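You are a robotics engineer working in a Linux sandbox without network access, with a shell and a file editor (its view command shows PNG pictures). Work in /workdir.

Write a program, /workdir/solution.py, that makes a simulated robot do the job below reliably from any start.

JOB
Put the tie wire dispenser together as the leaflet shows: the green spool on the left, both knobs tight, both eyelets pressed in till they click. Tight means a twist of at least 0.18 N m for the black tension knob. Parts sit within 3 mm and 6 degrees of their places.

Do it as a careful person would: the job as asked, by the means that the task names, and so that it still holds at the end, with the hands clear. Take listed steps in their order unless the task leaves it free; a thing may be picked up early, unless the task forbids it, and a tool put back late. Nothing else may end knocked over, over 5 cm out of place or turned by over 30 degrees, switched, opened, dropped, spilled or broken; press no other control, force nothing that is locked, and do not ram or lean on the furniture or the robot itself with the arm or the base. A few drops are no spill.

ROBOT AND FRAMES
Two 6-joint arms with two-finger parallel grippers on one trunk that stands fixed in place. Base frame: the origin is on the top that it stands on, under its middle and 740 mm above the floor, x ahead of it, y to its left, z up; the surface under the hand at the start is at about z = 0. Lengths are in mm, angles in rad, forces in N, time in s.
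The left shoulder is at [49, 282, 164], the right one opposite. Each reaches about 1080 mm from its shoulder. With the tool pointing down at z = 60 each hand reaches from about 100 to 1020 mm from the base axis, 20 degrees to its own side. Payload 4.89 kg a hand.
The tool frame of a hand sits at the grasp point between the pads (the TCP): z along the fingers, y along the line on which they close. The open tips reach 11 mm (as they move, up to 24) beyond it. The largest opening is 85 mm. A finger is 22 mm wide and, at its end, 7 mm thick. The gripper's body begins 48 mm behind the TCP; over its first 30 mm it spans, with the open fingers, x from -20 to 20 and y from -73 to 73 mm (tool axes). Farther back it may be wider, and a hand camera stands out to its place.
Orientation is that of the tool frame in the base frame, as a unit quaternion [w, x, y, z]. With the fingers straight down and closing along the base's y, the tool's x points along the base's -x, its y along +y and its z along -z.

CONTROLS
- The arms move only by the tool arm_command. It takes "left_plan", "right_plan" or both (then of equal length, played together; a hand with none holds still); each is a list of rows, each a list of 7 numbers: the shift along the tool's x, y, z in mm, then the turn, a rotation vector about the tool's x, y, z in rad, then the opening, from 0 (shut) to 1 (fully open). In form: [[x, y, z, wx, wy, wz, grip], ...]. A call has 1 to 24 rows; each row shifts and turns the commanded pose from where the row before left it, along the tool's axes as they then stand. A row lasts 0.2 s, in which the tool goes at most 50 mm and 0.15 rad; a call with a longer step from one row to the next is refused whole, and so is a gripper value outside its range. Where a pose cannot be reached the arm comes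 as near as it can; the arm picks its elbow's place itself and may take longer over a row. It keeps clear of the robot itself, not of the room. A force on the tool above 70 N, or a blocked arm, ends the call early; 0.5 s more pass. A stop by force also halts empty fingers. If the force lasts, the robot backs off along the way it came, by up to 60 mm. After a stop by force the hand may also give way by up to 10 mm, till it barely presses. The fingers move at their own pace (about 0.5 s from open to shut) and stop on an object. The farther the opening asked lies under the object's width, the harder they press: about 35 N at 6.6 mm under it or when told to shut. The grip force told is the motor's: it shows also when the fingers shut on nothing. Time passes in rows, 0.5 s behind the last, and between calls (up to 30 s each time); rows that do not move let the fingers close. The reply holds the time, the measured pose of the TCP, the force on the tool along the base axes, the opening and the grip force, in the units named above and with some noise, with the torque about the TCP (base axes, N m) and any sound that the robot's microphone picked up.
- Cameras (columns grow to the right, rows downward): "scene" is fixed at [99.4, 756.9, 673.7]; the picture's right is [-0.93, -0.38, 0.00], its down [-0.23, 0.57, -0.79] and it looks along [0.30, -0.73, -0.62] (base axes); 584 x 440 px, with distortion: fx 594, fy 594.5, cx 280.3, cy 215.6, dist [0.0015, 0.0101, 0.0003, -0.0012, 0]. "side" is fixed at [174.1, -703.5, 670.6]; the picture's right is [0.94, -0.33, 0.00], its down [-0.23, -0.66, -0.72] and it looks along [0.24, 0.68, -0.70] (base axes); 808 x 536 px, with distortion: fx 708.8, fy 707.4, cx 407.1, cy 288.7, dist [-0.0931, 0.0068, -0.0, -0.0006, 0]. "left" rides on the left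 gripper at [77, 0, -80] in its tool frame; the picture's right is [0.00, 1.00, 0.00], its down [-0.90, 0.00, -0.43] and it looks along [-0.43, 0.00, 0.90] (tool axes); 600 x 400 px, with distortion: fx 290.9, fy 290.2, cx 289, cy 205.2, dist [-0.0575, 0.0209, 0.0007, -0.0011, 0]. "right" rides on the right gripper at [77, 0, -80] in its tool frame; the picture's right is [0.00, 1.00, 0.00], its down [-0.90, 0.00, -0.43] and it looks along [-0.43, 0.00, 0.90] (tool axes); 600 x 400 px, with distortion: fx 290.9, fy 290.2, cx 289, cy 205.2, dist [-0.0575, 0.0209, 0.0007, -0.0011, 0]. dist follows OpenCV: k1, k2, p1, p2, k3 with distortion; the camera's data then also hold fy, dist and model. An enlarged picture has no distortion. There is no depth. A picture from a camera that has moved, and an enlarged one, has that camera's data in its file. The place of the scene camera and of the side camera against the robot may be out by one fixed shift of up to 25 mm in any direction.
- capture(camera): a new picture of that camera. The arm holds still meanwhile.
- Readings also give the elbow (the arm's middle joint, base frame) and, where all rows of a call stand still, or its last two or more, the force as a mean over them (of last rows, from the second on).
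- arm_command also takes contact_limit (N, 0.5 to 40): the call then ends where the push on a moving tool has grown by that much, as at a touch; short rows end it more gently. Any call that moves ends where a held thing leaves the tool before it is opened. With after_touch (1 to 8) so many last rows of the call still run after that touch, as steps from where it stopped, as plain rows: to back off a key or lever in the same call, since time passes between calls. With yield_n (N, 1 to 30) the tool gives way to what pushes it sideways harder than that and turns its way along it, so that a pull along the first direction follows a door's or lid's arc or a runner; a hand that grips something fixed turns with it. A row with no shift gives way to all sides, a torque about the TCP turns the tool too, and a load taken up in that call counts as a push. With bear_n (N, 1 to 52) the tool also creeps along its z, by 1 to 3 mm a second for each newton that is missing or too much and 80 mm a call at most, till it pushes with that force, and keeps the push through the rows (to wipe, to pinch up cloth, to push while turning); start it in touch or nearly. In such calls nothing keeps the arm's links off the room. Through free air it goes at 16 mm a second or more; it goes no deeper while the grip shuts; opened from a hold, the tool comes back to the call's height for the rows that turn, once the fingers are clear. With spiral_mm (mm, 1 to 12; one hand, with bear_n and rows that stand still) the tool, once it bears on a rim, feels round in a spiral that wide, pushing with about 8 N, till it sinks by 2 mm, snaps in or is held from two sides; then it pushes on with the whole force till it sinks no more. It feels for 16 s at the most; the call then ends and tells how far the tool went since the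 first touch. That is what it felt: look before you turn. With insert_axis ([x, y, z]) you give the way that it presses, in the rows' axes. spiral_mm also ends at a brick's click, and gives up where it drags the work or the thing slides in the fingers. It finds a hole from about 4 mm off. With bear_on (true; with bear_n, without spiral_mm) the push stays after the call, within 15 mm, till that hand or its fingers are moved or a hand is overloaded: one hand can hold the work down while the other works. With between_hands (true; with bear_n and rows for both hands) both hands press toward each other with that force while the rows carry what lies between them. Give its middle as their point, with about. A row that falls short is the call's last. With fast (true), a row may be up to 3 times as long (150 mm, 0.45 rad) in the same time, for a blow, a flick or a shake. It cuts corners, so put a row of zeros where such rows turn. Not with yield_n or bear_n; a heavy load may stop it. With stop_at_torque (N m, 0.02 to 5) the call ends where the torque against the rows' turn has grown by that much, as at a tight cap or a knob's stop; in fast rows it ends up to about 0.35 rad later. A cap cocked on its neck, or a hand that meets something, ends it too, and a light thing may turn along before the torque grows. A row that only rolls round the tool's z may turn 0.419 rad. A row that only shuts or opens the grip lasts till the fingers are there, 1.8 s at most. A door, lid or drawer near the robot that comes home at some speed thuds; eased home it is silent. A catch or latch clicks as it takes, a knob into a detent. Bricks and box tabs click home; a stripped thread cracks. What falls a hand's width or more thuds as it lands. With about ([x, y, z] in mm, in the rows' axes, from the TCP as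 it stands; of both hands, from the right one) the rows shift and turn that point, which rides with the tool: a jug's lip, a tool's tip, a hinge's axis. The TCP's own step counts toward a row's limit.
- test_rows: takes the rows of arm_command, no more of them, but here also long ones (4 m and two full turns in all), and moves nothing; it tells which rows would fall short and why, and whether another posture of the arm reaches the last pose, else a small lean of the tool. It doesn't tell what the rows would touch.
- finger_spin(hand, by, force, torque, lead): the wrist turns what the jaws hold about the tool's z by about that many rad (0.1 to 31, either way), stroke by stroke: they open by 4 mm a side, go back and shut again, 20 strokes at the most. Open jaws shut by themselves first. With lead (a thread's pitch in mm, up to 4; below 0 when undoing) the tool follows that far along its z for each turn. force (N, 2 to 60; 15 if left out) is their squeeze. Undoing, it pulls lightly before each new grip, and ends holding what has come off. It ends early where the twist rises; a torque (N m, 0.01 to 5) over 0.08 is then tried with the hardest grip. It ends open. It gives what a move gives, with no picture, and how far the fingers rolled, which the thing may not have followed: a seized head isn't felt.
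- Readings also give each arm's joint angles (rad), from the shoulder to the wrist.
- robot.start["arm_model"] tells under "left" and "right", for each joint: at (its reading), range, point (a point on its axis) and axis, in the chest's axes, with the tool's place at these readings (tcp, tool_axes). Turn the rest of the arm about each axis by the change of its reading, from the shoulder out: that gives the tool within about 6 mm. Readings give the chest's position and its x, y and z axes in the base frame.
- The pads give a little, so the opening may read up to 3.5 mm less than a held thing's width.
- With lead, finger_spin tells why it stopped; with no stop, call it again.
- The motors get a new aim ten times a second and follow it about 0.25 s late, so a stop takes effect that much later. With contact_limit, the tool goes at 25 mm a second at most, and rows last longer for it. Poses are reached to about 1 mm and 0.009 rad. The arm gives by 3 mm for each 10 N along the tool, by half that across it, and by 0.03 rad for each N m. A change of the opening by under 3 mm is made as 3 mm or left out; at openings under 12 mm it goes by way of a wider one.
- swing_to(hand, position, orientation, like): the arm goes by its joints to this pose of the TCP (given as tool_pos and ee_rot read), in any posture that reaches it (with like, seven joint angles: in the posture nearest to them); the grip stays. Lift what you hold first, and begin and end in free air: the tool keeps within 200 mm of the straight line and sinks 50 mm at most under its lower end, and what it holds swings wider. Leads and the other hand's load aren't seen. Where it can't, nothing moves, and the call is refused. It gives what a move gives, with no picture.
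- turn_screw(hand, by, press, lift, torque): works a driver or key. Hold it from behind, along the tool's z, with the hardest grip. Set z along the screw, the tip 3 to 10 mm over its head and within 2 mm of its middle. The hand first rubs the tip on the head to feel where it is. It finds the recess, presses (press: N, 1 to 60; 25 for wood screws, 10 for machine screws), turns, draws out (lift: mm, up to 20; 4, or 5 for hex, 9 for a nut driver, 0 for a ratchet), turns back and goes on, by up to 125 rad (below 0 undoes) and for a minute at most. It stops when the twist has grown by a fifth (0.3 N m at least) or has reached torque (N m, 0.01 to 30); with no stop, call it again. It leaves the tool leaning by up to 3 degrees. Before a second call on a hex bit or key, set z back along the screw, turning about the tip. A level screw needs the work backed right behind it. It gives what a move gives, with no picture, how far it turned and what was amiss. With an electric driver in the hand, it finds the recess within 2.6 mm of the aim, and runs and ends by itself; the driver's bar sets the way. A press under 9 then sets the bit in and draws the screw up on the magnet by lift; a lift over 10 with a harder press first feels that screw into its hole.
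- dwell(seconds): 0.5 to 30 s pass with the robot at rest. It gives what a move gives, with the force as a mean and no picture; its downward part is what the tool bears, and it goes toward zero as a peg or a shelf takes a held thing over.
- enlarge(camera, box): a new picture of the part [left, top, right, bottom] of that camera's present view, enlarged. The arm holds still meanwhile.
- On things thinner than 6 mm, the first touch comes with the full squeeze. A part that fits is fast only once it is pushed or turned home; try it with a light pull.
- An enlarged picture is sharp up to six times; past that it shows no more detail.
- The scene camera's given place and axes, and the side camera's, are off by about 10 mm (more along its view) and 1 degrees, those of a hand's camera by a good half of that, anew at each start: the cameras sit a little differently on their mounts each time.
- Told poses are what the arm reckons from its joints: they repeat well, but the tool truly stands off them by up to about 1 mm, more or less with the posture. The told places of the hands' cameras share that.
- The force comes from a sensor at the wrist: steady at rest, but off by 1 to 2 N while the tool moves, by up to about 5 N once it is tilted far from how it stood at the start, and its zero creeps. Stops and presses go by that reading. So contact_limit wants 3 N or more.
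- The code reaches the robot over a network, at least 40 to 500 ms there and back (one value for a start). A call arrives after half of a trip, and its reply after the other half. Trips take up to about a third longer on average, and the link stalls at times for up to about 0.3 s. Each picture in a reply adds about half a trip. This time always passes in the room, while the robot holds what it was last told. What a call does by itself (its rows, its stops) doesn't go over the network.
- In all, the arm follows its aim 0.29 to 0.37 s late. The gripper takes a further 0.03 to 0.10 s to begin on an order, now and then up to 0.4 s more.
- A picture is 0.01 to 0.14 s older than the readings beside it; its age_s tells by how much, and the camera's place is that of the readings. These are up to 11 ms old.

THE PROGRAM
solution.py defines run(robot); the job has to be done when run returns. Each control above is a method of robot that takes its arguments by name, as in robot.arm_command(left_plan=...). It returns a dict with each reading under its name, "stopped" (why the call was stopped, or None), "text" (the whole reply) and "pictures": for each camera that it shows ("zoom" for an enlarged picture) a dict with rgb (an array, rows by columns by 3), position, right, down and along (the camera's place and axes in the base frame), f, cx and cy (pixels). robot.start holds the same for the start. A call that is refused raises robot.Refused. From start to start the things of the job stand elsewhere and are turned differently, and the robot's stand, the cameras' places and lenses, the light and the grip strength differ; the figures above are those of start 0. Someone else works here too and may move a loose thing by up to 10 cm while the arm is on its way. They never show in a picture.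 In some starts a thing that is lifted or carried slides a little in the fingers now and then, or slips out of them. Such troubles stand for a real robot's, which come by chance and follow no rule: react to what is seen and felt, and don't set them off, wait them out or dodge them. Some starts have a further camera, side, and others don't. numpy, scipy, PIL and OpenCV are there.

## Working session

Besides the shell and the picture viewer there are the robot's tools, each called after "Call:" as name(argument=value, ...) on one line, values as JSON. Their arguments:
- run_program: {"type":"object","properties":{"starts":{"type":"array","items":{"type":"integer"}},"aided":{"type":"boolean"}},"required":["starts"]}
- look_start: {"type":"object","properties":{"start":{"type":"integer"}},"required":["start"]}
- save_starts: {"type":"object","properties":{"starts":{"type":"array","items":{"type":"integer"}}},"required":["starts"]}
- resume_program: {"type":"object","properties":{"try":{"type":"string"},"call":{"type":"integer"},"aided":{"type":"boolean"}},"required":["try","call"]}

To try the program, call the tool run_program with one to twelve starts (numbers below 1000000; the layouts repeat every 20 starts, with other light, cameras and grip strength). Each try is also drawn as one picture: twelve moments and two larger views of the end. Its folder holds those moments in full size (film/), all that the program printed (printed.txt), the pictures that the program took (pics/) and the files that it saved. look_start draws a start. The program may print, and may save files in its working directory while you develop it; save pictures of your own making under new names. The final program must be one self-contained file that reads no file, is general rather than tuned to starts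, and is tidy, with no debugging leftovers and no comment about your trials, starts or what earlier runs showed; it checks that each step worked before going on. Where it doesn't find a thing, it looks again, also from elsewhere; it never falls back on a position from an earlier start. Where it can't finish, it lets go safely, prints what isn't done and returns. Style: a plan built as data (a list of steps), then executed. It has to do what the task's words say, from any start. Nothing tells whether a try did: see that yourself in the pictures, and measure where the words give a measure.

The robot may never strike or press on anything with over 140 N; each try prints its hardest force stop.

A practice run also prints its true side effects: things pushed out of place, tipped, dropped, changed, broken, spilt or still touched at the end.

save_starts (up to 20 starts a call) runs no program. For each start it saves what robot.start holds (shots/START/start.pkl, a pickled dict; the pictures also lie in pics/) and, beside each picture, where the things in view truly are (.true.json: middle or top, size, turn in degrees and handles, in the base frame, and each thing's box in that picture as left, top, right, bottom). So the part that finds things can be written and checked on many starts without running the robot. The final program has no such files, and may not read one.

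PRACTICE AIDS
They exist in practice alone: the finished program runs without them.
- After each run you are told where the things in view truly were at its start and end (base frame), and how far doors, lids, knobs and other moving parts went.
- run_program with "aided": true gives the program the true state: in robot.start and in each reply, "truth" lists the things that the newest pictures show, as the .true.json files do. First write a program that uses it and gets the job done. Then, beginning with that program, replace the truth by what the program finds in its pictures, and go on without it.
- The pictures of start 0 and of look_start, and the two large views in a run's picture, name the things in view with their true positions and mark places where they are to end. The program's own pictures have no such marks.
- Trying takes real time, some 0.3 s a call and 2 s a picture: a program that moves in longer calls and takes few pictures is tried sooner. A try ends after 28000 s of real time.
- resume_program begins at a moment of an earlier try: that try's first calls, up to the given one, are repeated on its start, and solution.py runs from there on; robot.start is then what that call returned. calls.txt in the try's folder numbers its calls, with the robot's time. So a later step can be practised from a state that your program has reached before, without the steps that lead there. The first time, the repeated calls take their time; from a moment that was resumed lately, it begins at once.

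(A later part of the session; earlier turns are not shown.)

```bash
cd /workdir && cat src/50_robot.py src/55_bench.py
```

```text
# ---------------------------------------------------------------------------
# A hand: moving, gripping and taking pictures
# ---------------------------------------------------------------------------
MAX_ROWS = 24
GIVE = np.array([0.15, 0.15, 0.3])      # mm by which the arm gives to a newton, along the tool's axes


class Mishap(Exception):
    """Something didn't go as planned, and the step has to be taken up afresh."""


class NoWay(Mishap):
    """The arm can't get to a pose that was planned."""


class Hand:
    """One arm with its gripper and its camera."""

    def __init__(self, robot, name, readings):
        self.robot, self.name, self.readings = robot, name, readings
        self.arm = Arm(1 if name == "left" else -1)
        self.lens = robot.start["pictures"][name]
        self.opening = MAX_OPENING      # as last asked for
        self.kind = self.grip = None    # of the part that it holds
        self.mount, self.wood = Pose(), (0, 0, 0)
        self.foot = None                # as this hand's camera has it
        self.sounds = []
        self.aside = Pose([370, self.arm.side * 560, 400], downward())
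        self.bias = np.zeros(3)         # of the pictures' told places against the readings
        self.equations = np.eye(4, 5) * [0.2, 0.2, 0.2, 0.03, 0]     # for that bias and the camera's setback
        self.aim = self.pose            # the commanded pose, as reckoned from the rows
        self.agreed = 1                 # calls on end whose readings bore that reckoning out

    def reading(self, name):
        return np.array(self.readings[f"{self.name}_{name}"], float)

    @property
    def pose(self):
        axes = Rotation.from_quat(np.roll(self.reading("ee_rot"), -1)).as_matrix()
        return Pose(self.reading("tool_pos") + self.bias, axes)

    @property
    def width(self):
        return float(np.clip(self.reading("grip_width"), 0, MAX_OPENING))

    @property
    def load(self):
        return self.grip and part_at(self.kind, self.grip.held)

    @property
    def roll(self):
        return -self.arm.side * self.reading("joint angles")[-1]

    def bodies(self):
        return hand_at(self.pose, self.width, self.load)

    def balls(self):
        return self.arm.chain([*np.delete(self.reading("joint angles"), 2)[:5], self.roll])[1]

    def holds(self):
        """Whether the fingers are pressing on something as wide as the part they were to take."""
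        return bool(self.grip and -4 < self.width - self.grip.width < 2.5 and self.reading("grip_force") > 5)

    def row(self, shift=(0, 0, 0), turn=(0, 0, 0)):
        return [*map(float, shift), *map(float, turn), float(self.opening / MAX_OPENING)]

    def rows(self, poses):
        return [self.row(a.local(b.p), rotvec(a.R.T @ b.R)) for a, b in zip([self.aim] + poses, poses)]

    def command(self, rows, **options):
        """Plays the rows and tells whether they were stopped; a part that slips out is a mishap."""
        reply = self.robot.arm_command(**{f"{self.name}_plan": rows}, **options)
        self.readings.update(reply)
        self.sounds.append(str(reply.get("heard", "")))
        way, pose = [self.aim], self.pose
        for row in rows:
            start = way[-1]
            way += [start @ Pose(np.multiply(row[:3], share), rot(np.multiply(row[3:6], share)))
                    for share in np.arange(1, 11) / 10]
        self.aim = way[-1]
        if "line" in (reply["stopped"] or ""):
            self.aim = min(way, key=lambda aim: np.dot(aim.gap(pose), (1, LEVER)))
        elif reply["stopped"] or "spiral_mm" in options:
            self.aim = pose
        elif "bear_n" in options:
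            self.aim = self.aim @ Pose(UP * (self.aim.local(pose.p)[2] + GIVE[2] * options["bear_n"]))
        if self.grip and not self.holds():
            raise Mishap(f"the {self.kind.name} is no longer in the {self.name} hand")
        return bool(reply["stopped"])

    def follow(self, path, **options):
        """Goes through the poses, one a row. Tells whether a stop that was asked for came; any other is a mishap."""
        while path:
            lead_in = straight(self.aim, path[0], 49, 0.148)
            if len(lead_in) > 2:
                raise Mishap(f"the {self.name} arm fell short")
            count = MAX_ROWS - len(lead_in) + 1
            if self.command(self.rows(lead_in + path[1:count]), **options):
                if not options:
                    raise Mishap(f"the {self.name} arm was stopped: {self.readings['stopped']}")
                return True
            if not options:
                astray = np.any(np.greater(self.aim.gap(self.pose), (1.6, 0.02)))
                self.agreed = 1 if astray else self.agreed + 1
                self.aim = self.aim.toward(self.pose, max(1 / self.agreed, 0.25))
            path = path[count:]
        return False

    def reaches(self, path):
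        """Whether the robot holds that it can follow the path."""
        every = len(path) // (MAX_ROWS - 2) + 1
        reply = self.robot.test_rows(**{f"{self.name}_plan": self.rows(path[every - 1:-1:every] + path[-1:])})
        return "fall short" not in reply["text"]

    def move(self, goal, step=20.0):
        """Goes straight to the goal, and makes sure that it is there."""
        for _ in range(3):
            self.follow(straight(self.aim, goal, step))
            if self.agreed > 1:
                return
        if norm(self.pose.p - goal.p) > 4:
            raise Mishap(f"the {self.name} arm can't get to its place")

    def rise(self, height, step=20.0):
        self.follow(straight(self.aim, self.aim.shifted(UP * height), step) + [self.aim.shifted(UP * height)])

    def lift(self, height):
        """Raises what it holds, gently; what turns out to be fast to something is let go."""
        if self.touch(self.aim.shifted(UP * height), 12 if self.kind.shape is SPOOL else 6.5) > 4:
            self.open_to(self.width + 12)
            raise Mishap(f"the {self.kind.name} is caught on something")

    def ease(self, idle):
        """A row that gives way to the sideways force that has come on since the idle reading."""
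        return self.row((self.reading("ft_force") - idle) @ self.aim.R * GIVE * [1, 1, 0])

    def touch(self, goal, force=6.0):
        """Feels its way straight to the goal; gives the distance by which a touch left it short."""
        self.follow(straight(self.aim, goal, 4.5), contact_limit=force)
        return norm(self.pose.p - goal.p)

    def open_to(self, opening):
        self.grip, self.opening = None, min(opening, MAX_OPENING)
        self.command([self.row()])

    def take(self, kind, grip):
        """Shuts the fingers on a part; tells whether they have it."""
        self.open_to(grip.width - 10 if grip.width > 24 else 0)
        self.kind, self.grip = kind, grip
        if not self.holds():
            self.grip = None
        return bool(self.grip)

    def picture(self, point=None, span=0.0):
        """An enlarged picture that takes in span mm around the point, or all that the camera sees."""
        size = np.array(self.lens["rgb"].shape[1::-1])
        middle, half = size / 2, size / 2
        if point is not None:
            seen = (self.pose @ CAMERA @ self.mount).local(point)
            ray = seen[:2] / max(seen[2], 1)
            ray *= 1 + self.lens.get("dist", [0])[0] * min(ray @ ray, 1)
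            half = half * np.clip(self.lens["f"] * span / max(seen[2], 1) / size[1], 1 / 6, 1)
            middle = np.clip(ray * self.lens["f"] + [self.lens["cx"], self.lens["cy"]], half, size - half)
        box = [int(round(x)) for x in (*(middle - half), *(middle + half))]
        self.readings.update(self.robot.enlarge(camera=self.name, box=box))
        return self.readings["pictures"]["zoom"]

    def view(self, point=None, span=0.0, screens=()):
        view = View(self.picture(point, span), self.mount, self.wood)
        view.tool = self.tool_under(view.told)
        view.screens = [Thing(fingers(round(self.width)), view.tool), *screens]
        return view

    def tool_under(self, camera):
        """The tool's pose that goes with a camera's told place, and the readings brought in line with it.

        They have a bias along the base's axes, and the camera may sit set back along its line of sight.
        """
        tool = camera @ CAMERA.inverse()
        self.equations = np.vstack([self.equations,
                                    np.column_stack([np.eye(3), -camera.z, tool.p - self.reading("tool_pos")])])
        *bias, setback = np.linalg.lstsq(self.equations[:, :4], self.equations[:, 4], rcond=None)[0]
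        self.bias, self.aim = np.array(bias), self.aim.shifted(bias - self.bias)
        return tool.shifted(camera.z * setback)


# ---------------------------------------------------------------------------
# The bench: what is known of it, getting about over it, and looking at it
# ---------------------------------------------------------------------------
# Places of a camera from the foot (ahead, out to its own side, up), with the tool's pitch.
VIEWPOINTS = ((-60, 290, 520, 0.25), (-10, 150, 470, 0.3), (-130, 420, 450, 0.3), (60, 380, 490, 0.4))
# Yaw, pitch and distance of the looks at the foot by which a camera's mount is found.
CALIBRATION_LOOKS = ((0, 0.45, 340), (-1.3, 0, 250), (0, -0.25, 250), (1.3, 0, 250))
CLEAR_HEIGHT = 400.0


def replanning(action, *arguments):
    """Does the action; where it finds no way, that pose is barred and it plans anew."""
    for _ in range(8):
        with suppress(NoWay):
            return action(*arguments)
    return action(*arguments)


class Bench:
    """Both hands and the things around them."""

    def __init__(self, robot):
        readings = dict(robot.start)
        self.hands = [Hand(robot, name, readings) for name in ("left", "right")]
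        self.table, self.mast = Thing(TABLE, Pose()), Thing(MAST, Pose())
        self.board = self.foot = None
        self.clutter = []       # the leaflet, and heaps of cloth
        self.loose = []         # parts that lie about
        self.filled = []        # seats that have their part
        self.doubted = []       # parts seen from afar that a close look didn't bear out
        self.barred = []        # hands and poses that the robot declined

    def other(self, hand):
        return self.hands[hand is self.hands[0]]

    def mounted(self, foot):
        return [part_at(seat.kind, foot.pose @ seat.pose) for seat in self.filled]

    def things(self, hand, without=None):
        """All that is known to be on the bench, as this hand has it."""
        foot = hand.foot or self.foot
        dispenser = [Thing(WALL, self.board.pose), self.board, foot, *self.mounted(foot)] if foot else []
        loose = [part for part in self.loose if part is not without]
        return [self.table, self.mast] + self.clutter + dispenser + loose

    def space(self, hand, without=None, alone=False):
        """What the hand has to keep clear of; alone, if the other is taken to be parked."""
        other = self.other(hand)
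        balls = other.arm.chain(other.arm.joints(other.aside))[1] if alone else other.balls()
        return Space(hand.arm, self.things(hand, without) + ([] if alone else other.bodies()),
                     balls, [pose for whose, pose in self.barred if whose is hand])

    def travel(self, hand, goal, opening=None, onward=()):
        """Goes to the goal by a clear way, having made sure that the arm can also go onward from there."""
        widest = max(hand.width, opening or 0)
        routes = list(itertools.islice(self.space(hand).routes(hand.aim, goal, widest, hand.load), 0, 7, 3))
        for route in routes:
            if hand.reaches(route + list(onward)):
                hand.opening = opening or hand.opening
                hand.follow(route + [goal])
                return
        self.barred.append((hand, [goal, *onward][-1]))
        raise NoWay(f"the {hand.name} hand has no clear way")

    def go_to(self, hand, pose):
        if hand.pose.gap(pose)[0] > 10:
            self.travel(hand, pose, None if hand.grip else MAX_OPENING)

    def park(self, hand):
        self.go_to(hand, hand.aside)

    def overlook(self, index):
        """Brings each hand to a viewpoint over its own half of the bench."""
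        ahead, aside, height, pitch = VIEWPOINTS[index]
        x, y, _ = self.board.pose.p if self.board else (350, 0, 0)
        for hand in sorted(self.hands, key=lambda hand: hand.arm.side * hand.pose.p[1]):
            self.go_to(hand, aimed(np.array([x + ahead, y + hand.arm.side * aside, height]), 0, downward(0, pitch)))

    def look(self, hand, point, span, without=None, screens=()):
        """A view of that span around the point, with whatever may stand in its way."""
        sight = line(hand.pose.world(CAMERA.p), point, 20)[0]
        things = [thing for thing in self.things(hand, without) if thing not in (self.board, self.table)]
        things += [self.board.moved(self.board.pose.shifted(-3 * UP)), *self.other(hand).bodies()[:2], *screens]
        return hand.view(point, span, [thing for thing in things if thing.distance(sight, span).min() < span])

    def survey(self):
        """Finds the foot, sets each camera by it, and finds the leaflet, other clutter and the parts."""
        for hand in self.hands:
            hand.wood = (0, 0, 0)
            hand.rise(max(CLEAR_HEIGHT - hand.pose.p[2], 0), 40)
        self.sight_foot()
        self.board = Thing(BOARD, self.foot.pose)
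        self.clutter = [find_leaflet([], self.board)]
        for hand in self.hands:
            self.set_camera(hand)
        self.foot = self.hands[0].foot.moved(self.hands[0].foot.pose.toward(self.hands[1].foot.pose, 0.5))
        self.board = Thing(BOARD, Pose([*self.foot.pose.p[:2], BOARD_TOP], self.foot.pose.R))
        self.overlook(0)
        wide = [hand.view() for hand in self.hands]
        for hand, view in zip(self.hands, wide):
            hand.wood = wood_tone(view, self.board)
            view.tones -= hand.wood
        self.clutter = [find_leaflet(wide, self.board)] + [heap for view in wide for heap in find_heaps(view, self.foot)]
        self.search(KINDS)

    def sight_foot(self):
        for index in range(len(VIEWPOINTS)):
            self.overlook(index)
            for hand in self.hands:
                self.foot = find_foot(hand.view())
                if self.foot:
                    return
        raise Mishap("the dispenser's foot is nowhere to be seen")

    def set_camera(self, hand):
        """Finds how the camera sits on its mount, and the foot's exact place, from several sides."""
        self.park(self.other(hand))
        middle, views = self.foot.pose.world([0, 0, 26]), []
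        for yaw, pitch, distance in CALIBRATION_LOOKS:
            self.travel(hand, aimed(middle, distance, downward(hand.arm.side * yaw, pitch)))
            views.append(hand.view(middle, 210))
        foot, mount = calibrate(self.foot, views)
        if min(view.match(foot) for view in views) < 0.45:
            raise Mishap(f"the {hand.name} camera doesn't make out the foot")
        hand.foot, hand.mount = foot, mount

    def missing(self, kind):
        return kind.count - sum(x.kind is kind for x in self.loose + self.filled + [h for h in self.hands if h.grip])

    def search(self, kinds):
        """Looks from one viewpoint after another till all parts of these kinds are accounted for."""
        for index in range(len(VIEWPOINTS)):
            if not any(self.missing(kind) for kind in kinds):
                return
            self.overlook(index)
            tiles = [(hand, hand.view([self.board.pose.p[0] + ahead, hand.pose.p[1], 0], 400 + 30 * index))
                     for hand in self.hands for ahead in (-130, 110)]
            for kind in kinds:
                self.follow_leads(kind, tiles, index)

    def follow_leads(self, kind, tiles, failures):
        """Enlarges the likeliest signs of a kind of part, and notes the parts that they turn out to be."""
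        leads = []
        for hand, tile in tiles if self.missing(kind) else ():
            fixtures = [self.foot, self.mast, Thing(ARM_BASES, Pose()), *self.clutter, *tile.screens]
            found = bar_leads(tile, [self.board, self.foot]) if kind is BRIDGE else round_leads(kind, tile, self.board)
            for merit, lead in found:
                unlikely = any(thing.hides(lead.pose.p[None], tile.camera.p, 8)[0] for thing in fixtures)
                leads.append((merit * (0.3 if unlikely else 1), 0.2 * unlikely, hand, tile, lead))
        tried, tries = [], self.missing(kind) + 3 + 2 * failures
        least = {KNOB: 0.76, EYELET: 0.76, BRIDGE: 0.62}.get(kind, 0.68) - 0.05 * failures
        for _, doubt, hand, tile, lead in sorted(leads, key=lambda entry: -entry[0]):
            if not self.missing(kind) or len(tried) == tries:
                return
            known = self.loose + self.mounted(self.foot)
            if (any(norm(lead.pose.p - spot) < 0.6 * kind.width for spot in tried)
                    or any(part.hides(lead.pose.p[None], tile.camera.p, 2)[0] for part in known)):
                continue
            tried.append(lead.pose.p)
            view = self.look(hand, lead.pose.p, 3 * kind.shape.radius + 20)
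            part = recognise(attitudes(lead, view), [view], 0.8 * kind.shape.radius)
            if part and -15 < part.pose.p[2] < 130 and all(norm(part.pose.p - x.pose.p) > 9 for x in known):
                doubt += 0.1 * sum(x.kind is kind and x.distance(part.points).max() < 15 for x in self.doubted)
                if view.match(part) > least + doubt:
                    self.loose.append(part)

    def look_closely(self, hand, target, known_as, earlier):
        """A view of the target from close by, and from another side than in the earlier views."""
        radius = target.shape.radius
        tool = plan_look(self.space(hand, known_as), hand.pose, target, 195 + radius, earlier)
        if tool is None:
            raise Mishap(f"the {hand.name} hand can't get a close look")
        self.travel(hand, tool, MAX_OPENING)
        return self.look(hand, target.pose.p, 2.2 * radius + 36, known_as)

    def inspect(self, hand, part):
        """Looks at a loose part from close by and from several sides; gives it as it truly lies."""
        self.park(self.other(hand))
        kind, views, lead = part.kind, [], part
        for _ in range(3):
            views.append(replanning(self.look_closely, hand, lead, part, views))
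            found = recognise(attitudes(lead, views[-1]), views[-2:], 30)
            lead = found or lead
            if found and len(views) > 1:
                found = come_to_rest(found, [self.table, self.board, hand.foot], views[-1].camera.p)
                self.loose[self.loose.index(part)] = found
                return found
            if lead is part and len(views) > 1:
                break
        self.loose.remove(part)
        self.doubted.append(part)
        raise Mishap(f"the {kind.name} isn't where it was seen")
```

```bash
cd /workdir && cat src/60_job.py src/70_plan.py
```

```text
# ---------------------------------------------------------------------------
# Handling the parts
# ---------------------------------------------------------------------------
THREAD_PITCH = 1.25
WOUND_BACK, STROKE = -2.8, 5.6      # the wrist's roll before a stroke, and the length of one
FREE_STROKES = 5                    # that a started knob takes before it may begin to bear
BEARING, ENOUGH, TIGHT = 0.11, 0.22, 0.28   # N m: where it begins to bear, the least that counts, and the aim


@dataclass(frozen=True, eq=False)
class Seat:
    """A part's place in the foot's frame, and how the part goes in."""
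    kind: Kind
    pose: Pose
    entry: float            # how high over it the part comes free
    drop: float = 0.0       # how high over it the part may be let go
    proud: float = 2.5      # how high over it the part may stand, till a later step brings it home
    guide: Thing = Thing(FOOT, Pose())      # what it is aimed by

    def has(self, part, foot):
        """Whether the part is on this seat."""
        pose = foot.pose.inverse() @ part.pose
        offset = pose.p - self.pose.p
        square = abs(pose.R[1, 1]) > 0.995 or self.kind is not BRIDGE
        return norm(offset[:2]) < 2.8 and -2.5 < offset[2] < self.proud and pose.z[2] > 0.985 and square


class Fitter(Bench):
    """Fetches the parts and fits them."""

    def __init__(self, robot):
        super().__init__(robot)
        self.last_hand = self.hands[1]
        self.pending = None     # a seat that a part is on its way to, but hasn't been seen on

    # ----- where a part may go

    def seat_goal(self, seat):
        poses = [pose for pose in same_placements(part_at(seat.kind, self.foot.pose @ seat.pose)) if pose.z[2] > 0]
        return Goal(poses, seat.entry, seat.drop, roll=WOUND_BACK if seat.kind is KNOB else None)

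    def free_spots(self, side, without=None):
        """Points on the bare board, the roomiest and handiest for that side first."""
        spots = self.board.pose.world([(x, y, 0) for x in range(-100, 101, 20) for y in range(-380, 381, 20)])
        room = np.min([thing.distance(spots + 25 * UP) for thing in self.things(self.hands[0], without)
                       if thing not in (self.board, self.table)], axis=0)
        bumps = Thing(Shape(boxes=BOARD.boxes[1:].reshape(-1, 6)), self.board.pose).distance(spots)
        cost = 0.003 * norm(spots[:, :2] - [370, side * 220]) - np.minimum(room, 95) / 30 - np.minimum(bumps, 45) / 12
        cost += 10 * (norm(np.abs(spots[:, :2]) - np.abs(SHOULDER[:2])) < 290)
        return spots[np.argsort(cost)]

    def staging_goals(self, part):
        """Goals on the board for a round part to be gripped anew: standing, and lying."""
        kind, spot = part.kind, self.free_spots(np.sign(part.pose.p[1]), part)[0]
        standing = [Pose(spot + UP * kind.stand, rot(UP * yaw)) for yaw in YAWS]
        lying = [Pose(spot + UP * kind.width / 2, rot(UP * yaw) @ rot(Y_AXIS * lean))
                 for yaw in YAWS for lean in (np.pi / 2, -np.pi / 2)]
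        return Goal(standing, 0, 1.5), Goal(lying, 0, 1.5)

    def as_held(self, hand):
        """A goal on the board for the held part, tilted as it is now."""
        part, spot = hand.bodies()[2], self.free_spots(hand.arm.side)[0]
        middle = spot + UP * (part.pose.p[2] - part.points[:, 2].min())
        return Goal([Pose(middle, rot(UP * yaw) @ part.pose.R) for yaw in YAWS], 0, 12)

    def plan_fetch(self, part, seat, goal, usual):
        """The best way to take the part toward its goal, if need be by way of another grip."""
        standing, lying = self.staging_goals(part)

        def goals_for(grip):
            tilt = abs(grip.tilt)
            if part.kind is BRIDGE:
                return [(goal, 2 * tilt)] if grip.face == "top" else [(OTHER_HAND, 3 if grip.face == "side" else 6)]
            goals = [(ELSEWHERE, 12)]
            if tilt <= (MAX_LEAN if seat.drop > 2 else 0):
                goals.append((goal, 0.4 * (tilt > 0) + 1.5 * tilt ** 2))
            if tilt < MAX_LEAN:
                goals.append((standing, 3 + 2 * tilt ** 2 + 4 * (tilt == 0)))
            elif part.pose.z[2] < -0.3:
                goals.append((lying, 8 + 2 * (tilt - np.pi / 2) ** 2))
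            return goals

        spaces = {hand: (self.space(hand, part, alone=True), 0 if hand is usual else 1.5) for hand in self.hands}
        pick = plan_pick(spaces, part, goals_for)
        if pick is None:
            self.loose.append(self.loose.pop(self.loose.index(part)))
            self.barred.clear()
            raise Mishap(f"there is no room to grip the {part.kind.name}")
        return pick

    # ----- fetching

    def fetch(self, seat):
        """Gets a part for the seat into a hand, held so that it can be fitted; gives that hand."""
        goal = self.seat_goal(seat)
        for _ in range(4):
            if not any(part.kind is seat.kind for part in self.loose):
                self.search([seat.kind])
            part = next((part for part in self.loose if part.kind is seat.kind), None)
            if part is None:
                raise Mishap(f"no {seat.kind.name} is to be seen")
            usual = self.hands[int(part.pose.p[1] < 0)]
            part = self.inspect(usual, part)
            pick = replanning(self.pick_up, part, seat, goal, usual)
            hand = pick.hand
            if pick.goal is goal:
                return hand
            if pick.goal is OTHER_HAND:
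                return self.pass_bridge(hand)
            self.set_down(hand, self.as_held(hand) if pick.goal is ELSEWHERE else pick.goal)
        raise Mishap(f"the {seat.kind.name} can't be had in a fit grip")

    def pick_up(self, part, seat, goal, usual):
        pick = self.plan_fetch(part, seat, goal, usual)
        hand = self.last_hand = pick.hand
        self.park(self.other(hand))
        self.grasp(hand, pick.part, pick.grip, pick.opening, part)
        self.loose.remove(part)
        hand.lift(25)
        return pick

    def grasp(self, hand, part, grip, opening, known_as=None):
        """Comes near, takes a last look, and closes the fingers on the part."""
        kind, tool = part.kind, grip.tool(part.pose)
        self.travel(hand, tool.shifted(-tool.z * APPROACH), opening, [tool])
        view = self.look(hand, part.pose.p, 2.2 * kind.shape.radius + 20, known_as)
        if kind is BRIDGE:
            depth, axes = (30, np.eye(3)) if known_as else (0, tool.R)
            seen = refit(part, view, 12, (0, 0, depth, FIXED, FIXED, 0), axes, np.linspace(-0.12, 0.12, 13))
        else:
            seen = refit(part, view, 6, (0, 0, 30, FIXED, FIXED, FIXED))
        if view.match(seen) < 0.45:
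            raise Mishap(f"the {kind.name} has been moved")
        tool = grip.tool(seen.pose)
        hand.move(tool.shifted(-tool.z * (14 + kind.height)))
        short = hand.touch(tool)
        if short > 2.5 or not hand.take(kind, grip):
            hand.open_to(opening)
            hand.move(tool.shifted(-tool.z * APPROACH))
            self.barred.append((hand, tool))
            raise Mishap(f"the fingers missed the {kind.name}")

    def set_down(self, hand, goal):
        """Puts the held part down at the goal on the board, and notes it there."""
        spaces = [self.space(each, alone=True) for each in self.hands]
        handy = [pose for pose in goal.poses if any(lies_open(space, part_at(hand.kind, pose)) for space in spaces)]
        if plan_placing(self.space(hand), hand.grip, replace(goal, poses=handy)):
            goal = replace(goal, poses=handy)
        placing = replanning(self.hover, hand, goal)
        with suppress(Mishap):
            self.measure_load(hand)
        hand.touch(hand.grip.tool(placing.pose).shifted(-UP * 8), 5)
        self.loose.insert(0, hand.bodies()[2])
        self.let_go(hand, 40)

    def let_go(self, hand, rise):
        hand.open_to(hand.width + 12)
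        hand.rise(rise)

    def pass_bridge(self, giver):
        """Passes the bridge from hand to hand till one has it from the top; gives that hand."""
        while giver.grip.face != "top":
            taker, taking = self.other(giver), passing_grip(giver.grip)
            meeting = taking and plan_passing(self.space(giver, alone=True), self.space(taker, alone=True),
                                              giver.grip, taking)
            if not meeting:
                raise Mishap("the hands can't meet over the bridge")
            self.travel(giver, giver.grip.tool(meeting.pose))
            self.measure_load(giver)
            self.grasp(taker, giver.bodies()[2], taking, taking.width + 18)
            giver.open_to(giver.width + 12)
            for hand in (giver, taker):
                hand.move(hand.aim.shifted(-hand.aim.z * (APPROACH + 20)))
            self.park(giver)
            giver = self.last_hand = taker
        return giver

    # ----- bringing a part to its seat

    def measure_load(self, hand):
        """Sees how the part sits in the fingers; gives the angle by which that differs from what was thought."""
        held = hand.bodies()[2]
        view = self.look(hand, held.pose.p, 2.2 * held.shape.radius + 14)
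        seen = fit_held(held, view)
        if seen is None:
            raise Mishap(f"the {hand.kind.name} can't be made out in the fingers")
        before, hand.grip = hand.grip, replace(hand.grip, held=view.tool.inverse() @ seen.pose)
        return before.held.gap(hand.grip.held)[1]

    def hover(self, hand, goal):
        """Carries the held part over the goal, a little to the side so as not to hide it; gives the placing."""
        space = self.space(hand)
        placing = plan_placing(space, hand.grip, goal)
        if placing is None:
            raise Mishap(f"there is no room to put the {hand.kind.name} down so held")
        tool = hand.grip.tool(placing.pose)
        if hand.kind is BRIDGE:
            aside = self.foot.pose.R @ [-90, 0, 30]
        else:
            aside = unit(np.cross(tool.R[:, 1], UP))
            aside *= -np.sign(aside @ tool.R[:, 0]) * (hand.kind.width / 2 + 10)
        shares = (1, 0.6, 0) if goal.entry else (0,)
        poses = [tool.shifted(aside * share + UP * (goal.entry + rise)) for share in shares for rise in (16, 30, 45)]
        self.travel(hand, max(poses, key=lambda pose: min(space.slack(pose, hand.width, hand.load), 6)))
        return placing

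    def carry(self, hand, goal):
        """Carries the held part over the goal and measures it there, till it sits as planned for; gives the placing."""
        for _ in range(3):
            placing = replanning(self.hover, hand, goal)
            if self.measure_load(hand) < 0.12:
                break
        return placing

    def measure_dispenser(self, hand, seat):
        """The foot's frame, as the thing that takes this seat's part shows it from where the hand is."""
        expected = seat.guide.moved(hand.foot.pose @ seat.guide.pose)
        middle = hand.foot.pose.world((seat.pose.p + seat.guide.pose.p) / 2)
        span = 260 if seat.kind is BRIDGE else min(170, 5 * expected.shape.radius)
        view = self.look(hand, middle, span, screens=hand.bodies()[2:])
        view.screens = [screen for screen in view.screens if screen.distance(expected.points).max() > 2]
        seen = refit(expected, view, 6, (0, 0, 10, FIXED, FIXED, 0))
        if view.match(seen) < 0.27:
            raise Mishap("the dispenser can't be made out")
        if view.match(seen) > 0.55 and seen.shape is FOOT:
            hand.foot = seen
        return seen.pose @ seat.guide.pose.inverse()

    def put_in(self, hand, seat):
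        """Lowers the held part into its seat, as far as it goes freely or may be dropped from."""
        goal = self.seat_goal(seat)
        for attempt in range(3):
            placing = self.carry(hand, goal)
            frame = self.measure_dispenser(hand, seat)
            tool = hand.grip.tool(frame @ self.foot.pose.inverse() @ placing.pose)
            above = tool.shifted(UP * (seat.entry + 4))
            hand.move(above.shifted(UP * max(hand.pose.p[2] - above.p[2], 0)))
            hand.move(above)
            highest = tool.p[2] + seat.drop + seat.proud
            hand.touch(tool.shifted(UP * (placing.drop or -2)), 8 if seat.kind.shape is SPOOL else 5.5)
            if attempt and hand.pose.p[2] > highest:
                hand.command([hand.row()] * 2, bear_n=9, spiral_mm=3, insert_axis=list(map(float, -UP @ tool.R)))
            if hand.pose.p[2] <= highest:
                return
            hand.lift(above.p[2] + 10 - hand.pose.p[2])
        raise Mishap(f"the {seat.kind.name} doesn't go in")

    def start_thread(self, hand):
        """Turns a knob that rests on its stud, and makes sure by a light pull that the thread has taken."""
        idle = hand.reading("ft_force") * [1, 1, 0]
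        while hand.roll < STROKE + WOUND_BACK - 1:
            turn = min(1.6, STROKE + WOUND_BACK - hand.roll)
            if hand.command([hand.ease(idle)] + [hand.row(turn=-UP @ hand.aim.R * turn / 4)] * 4, bear_n=4.5):
                raise Mishap("the knob can't be turned")
        hand.command([hand.ease(idle), hand.row(UP @ hand.aim.R * 3.5)] + [hand.row()] * 3)
        if hand.reading("ft_force")[2] > -2.5:
            hand.lift(20)
            raise Mishap("the knob's thread hasn't taken")
        hand.command([hand.row(-UP @ hand.aim.R * 2)])

    def find_seated(self, hand, seat):
        """The seat's part as a look shows it; it is a mishap if it doesn't sit right."""
        expected = part_at(seat.kind, hand.foot.pose @ seat.pose.shifted(UP * (seat.proud - 2.5) / 2))
        view = self.look(hand, expected.pose.p, 2.2 * seat.kind.shape.radius + 30)
        view.screens = [screen for screen in view.screens if norm(screen.pose.p - expected.pose.p) > 5]
        seen = refit(expected, view, 6, (2, 2, 0, FIXED, FIXED, 0))
        if view.match(seen) < 0.45 or not seat.has(seen, hand.foot):
            raise Mishap(f"the {seat.kind.name} doesn't seem to sit right")
        return seen

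    def stand_over(self, seat):
        """Brings an open hand upright over a filled seat; gives it, and the tool's pose with the TCP at the seat."""
        hand = self.last_hand
        self.park(self.other(hand))
        tool = Pose(hand.foot.pose.world(seat.pose.p), downward())
        tool = tool @ Pose(R=rot(UP * (hand.roll - hand.arm.joints(tool)[5])))
        self.travel(hand, tool.shifted(UP * 75), seat.kind.width + 12)
        return hand, Pose([*self.find_seated(hand, seat).pose.p[:2], tool.p[2]], tool.R)

    def wind_back(self, hand, point):
        """Opens the fingers round a knob at the point and rolls the wrist back; gives the twist read at rest."""
        hand.opening, turn = KNOB.width + 12, WOUND_BACK - hand.roll
        count = int(abs(turn) / ROW_ROLL) + 1
        hand.command([hand.row(), hand.row(hand.aim.local(point))]
                     + [hand.row(turn=UP * turn / count)] * count + [hand.row()] * 2)
        return hand.reading("ft_torque")[2]

    def draw_tight(self, hand, point):
        """Turns a knob that bears by small steps, with the hardest grip; tells whether the twist shows it tight."""
        idle, twist = self.wind_back(hand, point), 0
        hand.open_to(0)
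        for _ in range(20):
            hand.command([hand.row(turn=UP * 0.06)] + [hand.row()] * 2)
            twist = max(twist, hand.reading("ft_torque")[2] - idle)
            if twist >= TIGHT:
                break
        return twist >= ENOUGH

    # ----- the actions of the plan

    def place(self, seat):
        """Fetches a part and puts it on its seat, unless it has got there already."""
        if seat not in self.filled:
            hand, self.pending = self.fetch(seat), seat
            self.put_in(hand, seat)
            if seat.kind is KNOB:
                self.start_thread(hand)
            self.let_go(hand, seat.entry + 45)
            self.find_seated(hand, seat)
            self.pending = None
            self.filled.append(seat)

    def tighten(self, seat):
        """Runs a started knob down, stroke by stroke, and draws it tight."""
        hand, tool = self.stand_over(seat)
        tool = tool.shifted(UP * (tip(KNOB.width) - 2.5))
        hand.move(tool.shifted(UP * 22))
        if hand.touch(tool) > 3:
            raise Mishap("the fingers don't pass the knob")
        for stroke in range(12):
            rate = 0.4 if stroke < FREE_STROKES else 0.14
            self.wind_back(hand, tool.p)
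            hand.opening = KNOB.width - 5
            rows = [hand.row(UP * rate * THREAD_PITCH / (2 * np.pi), UP * rate)] * min(int(STROKE / rate), MAX_ROWS - 1)
            bears = hand.command([hand.row()] + rows, stop_at_torque=BEARING)
            if abs(hand.width - KNOB.width) > 3:
                raise Mishap("the fingers don't find the knob")
            if bears and self.draw_tight(hand, tool.p):
                return self.let_go(hand, 45)
        raise Mishap("the knob doesn't get tight")

    def press_home(self, seat):
        """Presses an eyelet with the shut fingertips till it clicks."""
        hand, tool = self.stand_over(seat)
        hand.open_to(0)
        tool = tool.shifted(UP * (EYELET.height / 2 + tip(0)))
        for force in (24, 32, 40):
            hand.move(tool.shifted(UP * 6))
            if hand.touch(tool.shifted(-UP * 3), 4) > 7.5:
                raise Mishap("the eyelet stands too high to be pressed")
            hand.sounds.clear()
            hand.command([hand.row()] * 8, bear_n=force)
            hand.move(tool.shifted(UP * 10), 5)
            if any("snap" in sound or "click" in sound for sound in hand.sounds):
                return hand.move(tool.shifted(UP * 50))
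        raise Mishap("the eyelet doesn't click")

    def clear_hands(self, _=None):
        for hand in (self.last_hand, self.other(self.last_hand)):
            self.park(hand)

    # ----- after a mishap

    def recover(self):
        """Draws both hands back, lays down what they still hold, and sees whether a part let go is on its seat."""
        for hand in self.hands:
            if not hand.holds():
                hand.open_to(hand.width + 10 if hand.width > 3 else 0)
            elif self.pending:
                hand.lift(self.pending.entry + 10)
            if hand.pose.p[2] < 200:
                hand.rise(200 - hand.pose.p[2], 15)
        for hand in self.hands:
            if hand.grip:
                self.park(self.other(hand))
                self.set_down(hand, self.as_held(hand))
                self.pending = None
        if self.pending:
            seat, hand, self.pending = self.pending, self.last_hand, None
            self.loose.insert(0, part_at(seat.kind, hand.foot.pose @ seat.pose.shifted(UP * seat.entry / 3)))
            with suppress(Mishap):
                if seat.has(self.inspect(hand, self.loose[0]), hand.foot):
                    del self.loose[0]
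                    self.filled.append(seat)


# ---------------------------------------------------------------------------
# The plan
# ---------------------------------------------------------------------------
SIDES = (("left", 1), ("right", -1))
ATTEMPTS = 8


@dataclass(frozen=True)
class Step:
    name: str
    action: object
    seat: Seat = None


def on_spindle(kind, side, height, drop):
    return Seat(kind, Pose([SPINDLE_X, side * SPINDLE_Y, height]), SPINDLE_TOP + kind.stand - height, drop)


def build_plan():
    """The leaflet's steps, in its order."""
    bridge = Seat(BRIDGE, Pose([SOCKET_X, 0, 70]), 15, guide=Thing(SOCKETS, Pose()))
    plan = [Step("look the bench over", Fitter.survey)]
    plan += [Step(f"{name} brake pad", Fitter.place, on_spindle(PAD, side, 20.5, 39)) for name, side in SIDES]
    plan += [Step("green spool on the left", Fitter.place, on_spindle(GREEN_SPOOL, 1, 50, 6)),
             Step("bare spool on the right", Fitter.place, on_spindle(BARE_SPOOL, -1, 50, 6))]
    collars = {side: on_spindle(COLLAR, side, 81, 6) for _, side in SIDES}
    plan += [Step(f"{name} thrust collar", Fitter.place, collars[side]) for name, side in SIDES]
    for name, side in SIDES:
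        knob = replace(on_spindle(KNOB, side, 97.5, 0), proud=10.5, guide=part_at(COLLAR, collars[side].pose))
        plan += [Step(f"{name} knob started", Fitter.place, knob), Step(f"{name} knob tight", Fitter.tighten, knob)]
    plan += [Step("guide bridge", Fitter.place, bridge)]
    for name, side in SIDES:
        eyelet = Seat(EYELET, Pose([SOCKET_X, side * EYELET_HOLE_Y, 79]), 7, 0, 3.5, part_at(BRIDGE, bridge.pose))
        plan += [Step(f"{name} eyelet set in", Fitter.place, eyelet),
                 Step(f"{name} eyelet clicked home", Fitter.press_home, eyelet)]
    return plan + [Step("hands clear", Fitter.clear_hands)]


def carry_out(fitter, step, troubles):
    """Does a step, taking it up afresh after each mishap; tells whether it got done."""
    for attempt in range(ATTEMPTS):
        try:
            if attempt:
                fitter.recover()
            step.action(fitter, *[step.seat] if step.seat else [])
            return True
        except troubles as trouble:
            print(f"{step.name}: {trouble}")
    return False


def run(robot):
    fitter, plan, troubles = Fitter(robot), build_plan(), (Mishap, robot.Refused)
    for index, step in enumerate(plan):
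        if not carry_out(fitter, step, troubles):
            for ending in (Step("let go", Fitter.recover), plan[-1]):
                carry_out(fitter, ending, troubles)
            print("Not done:", ", ".join(step.name for step in plan[index:-1]))
            return
    print("The dispenser is put together.")
```

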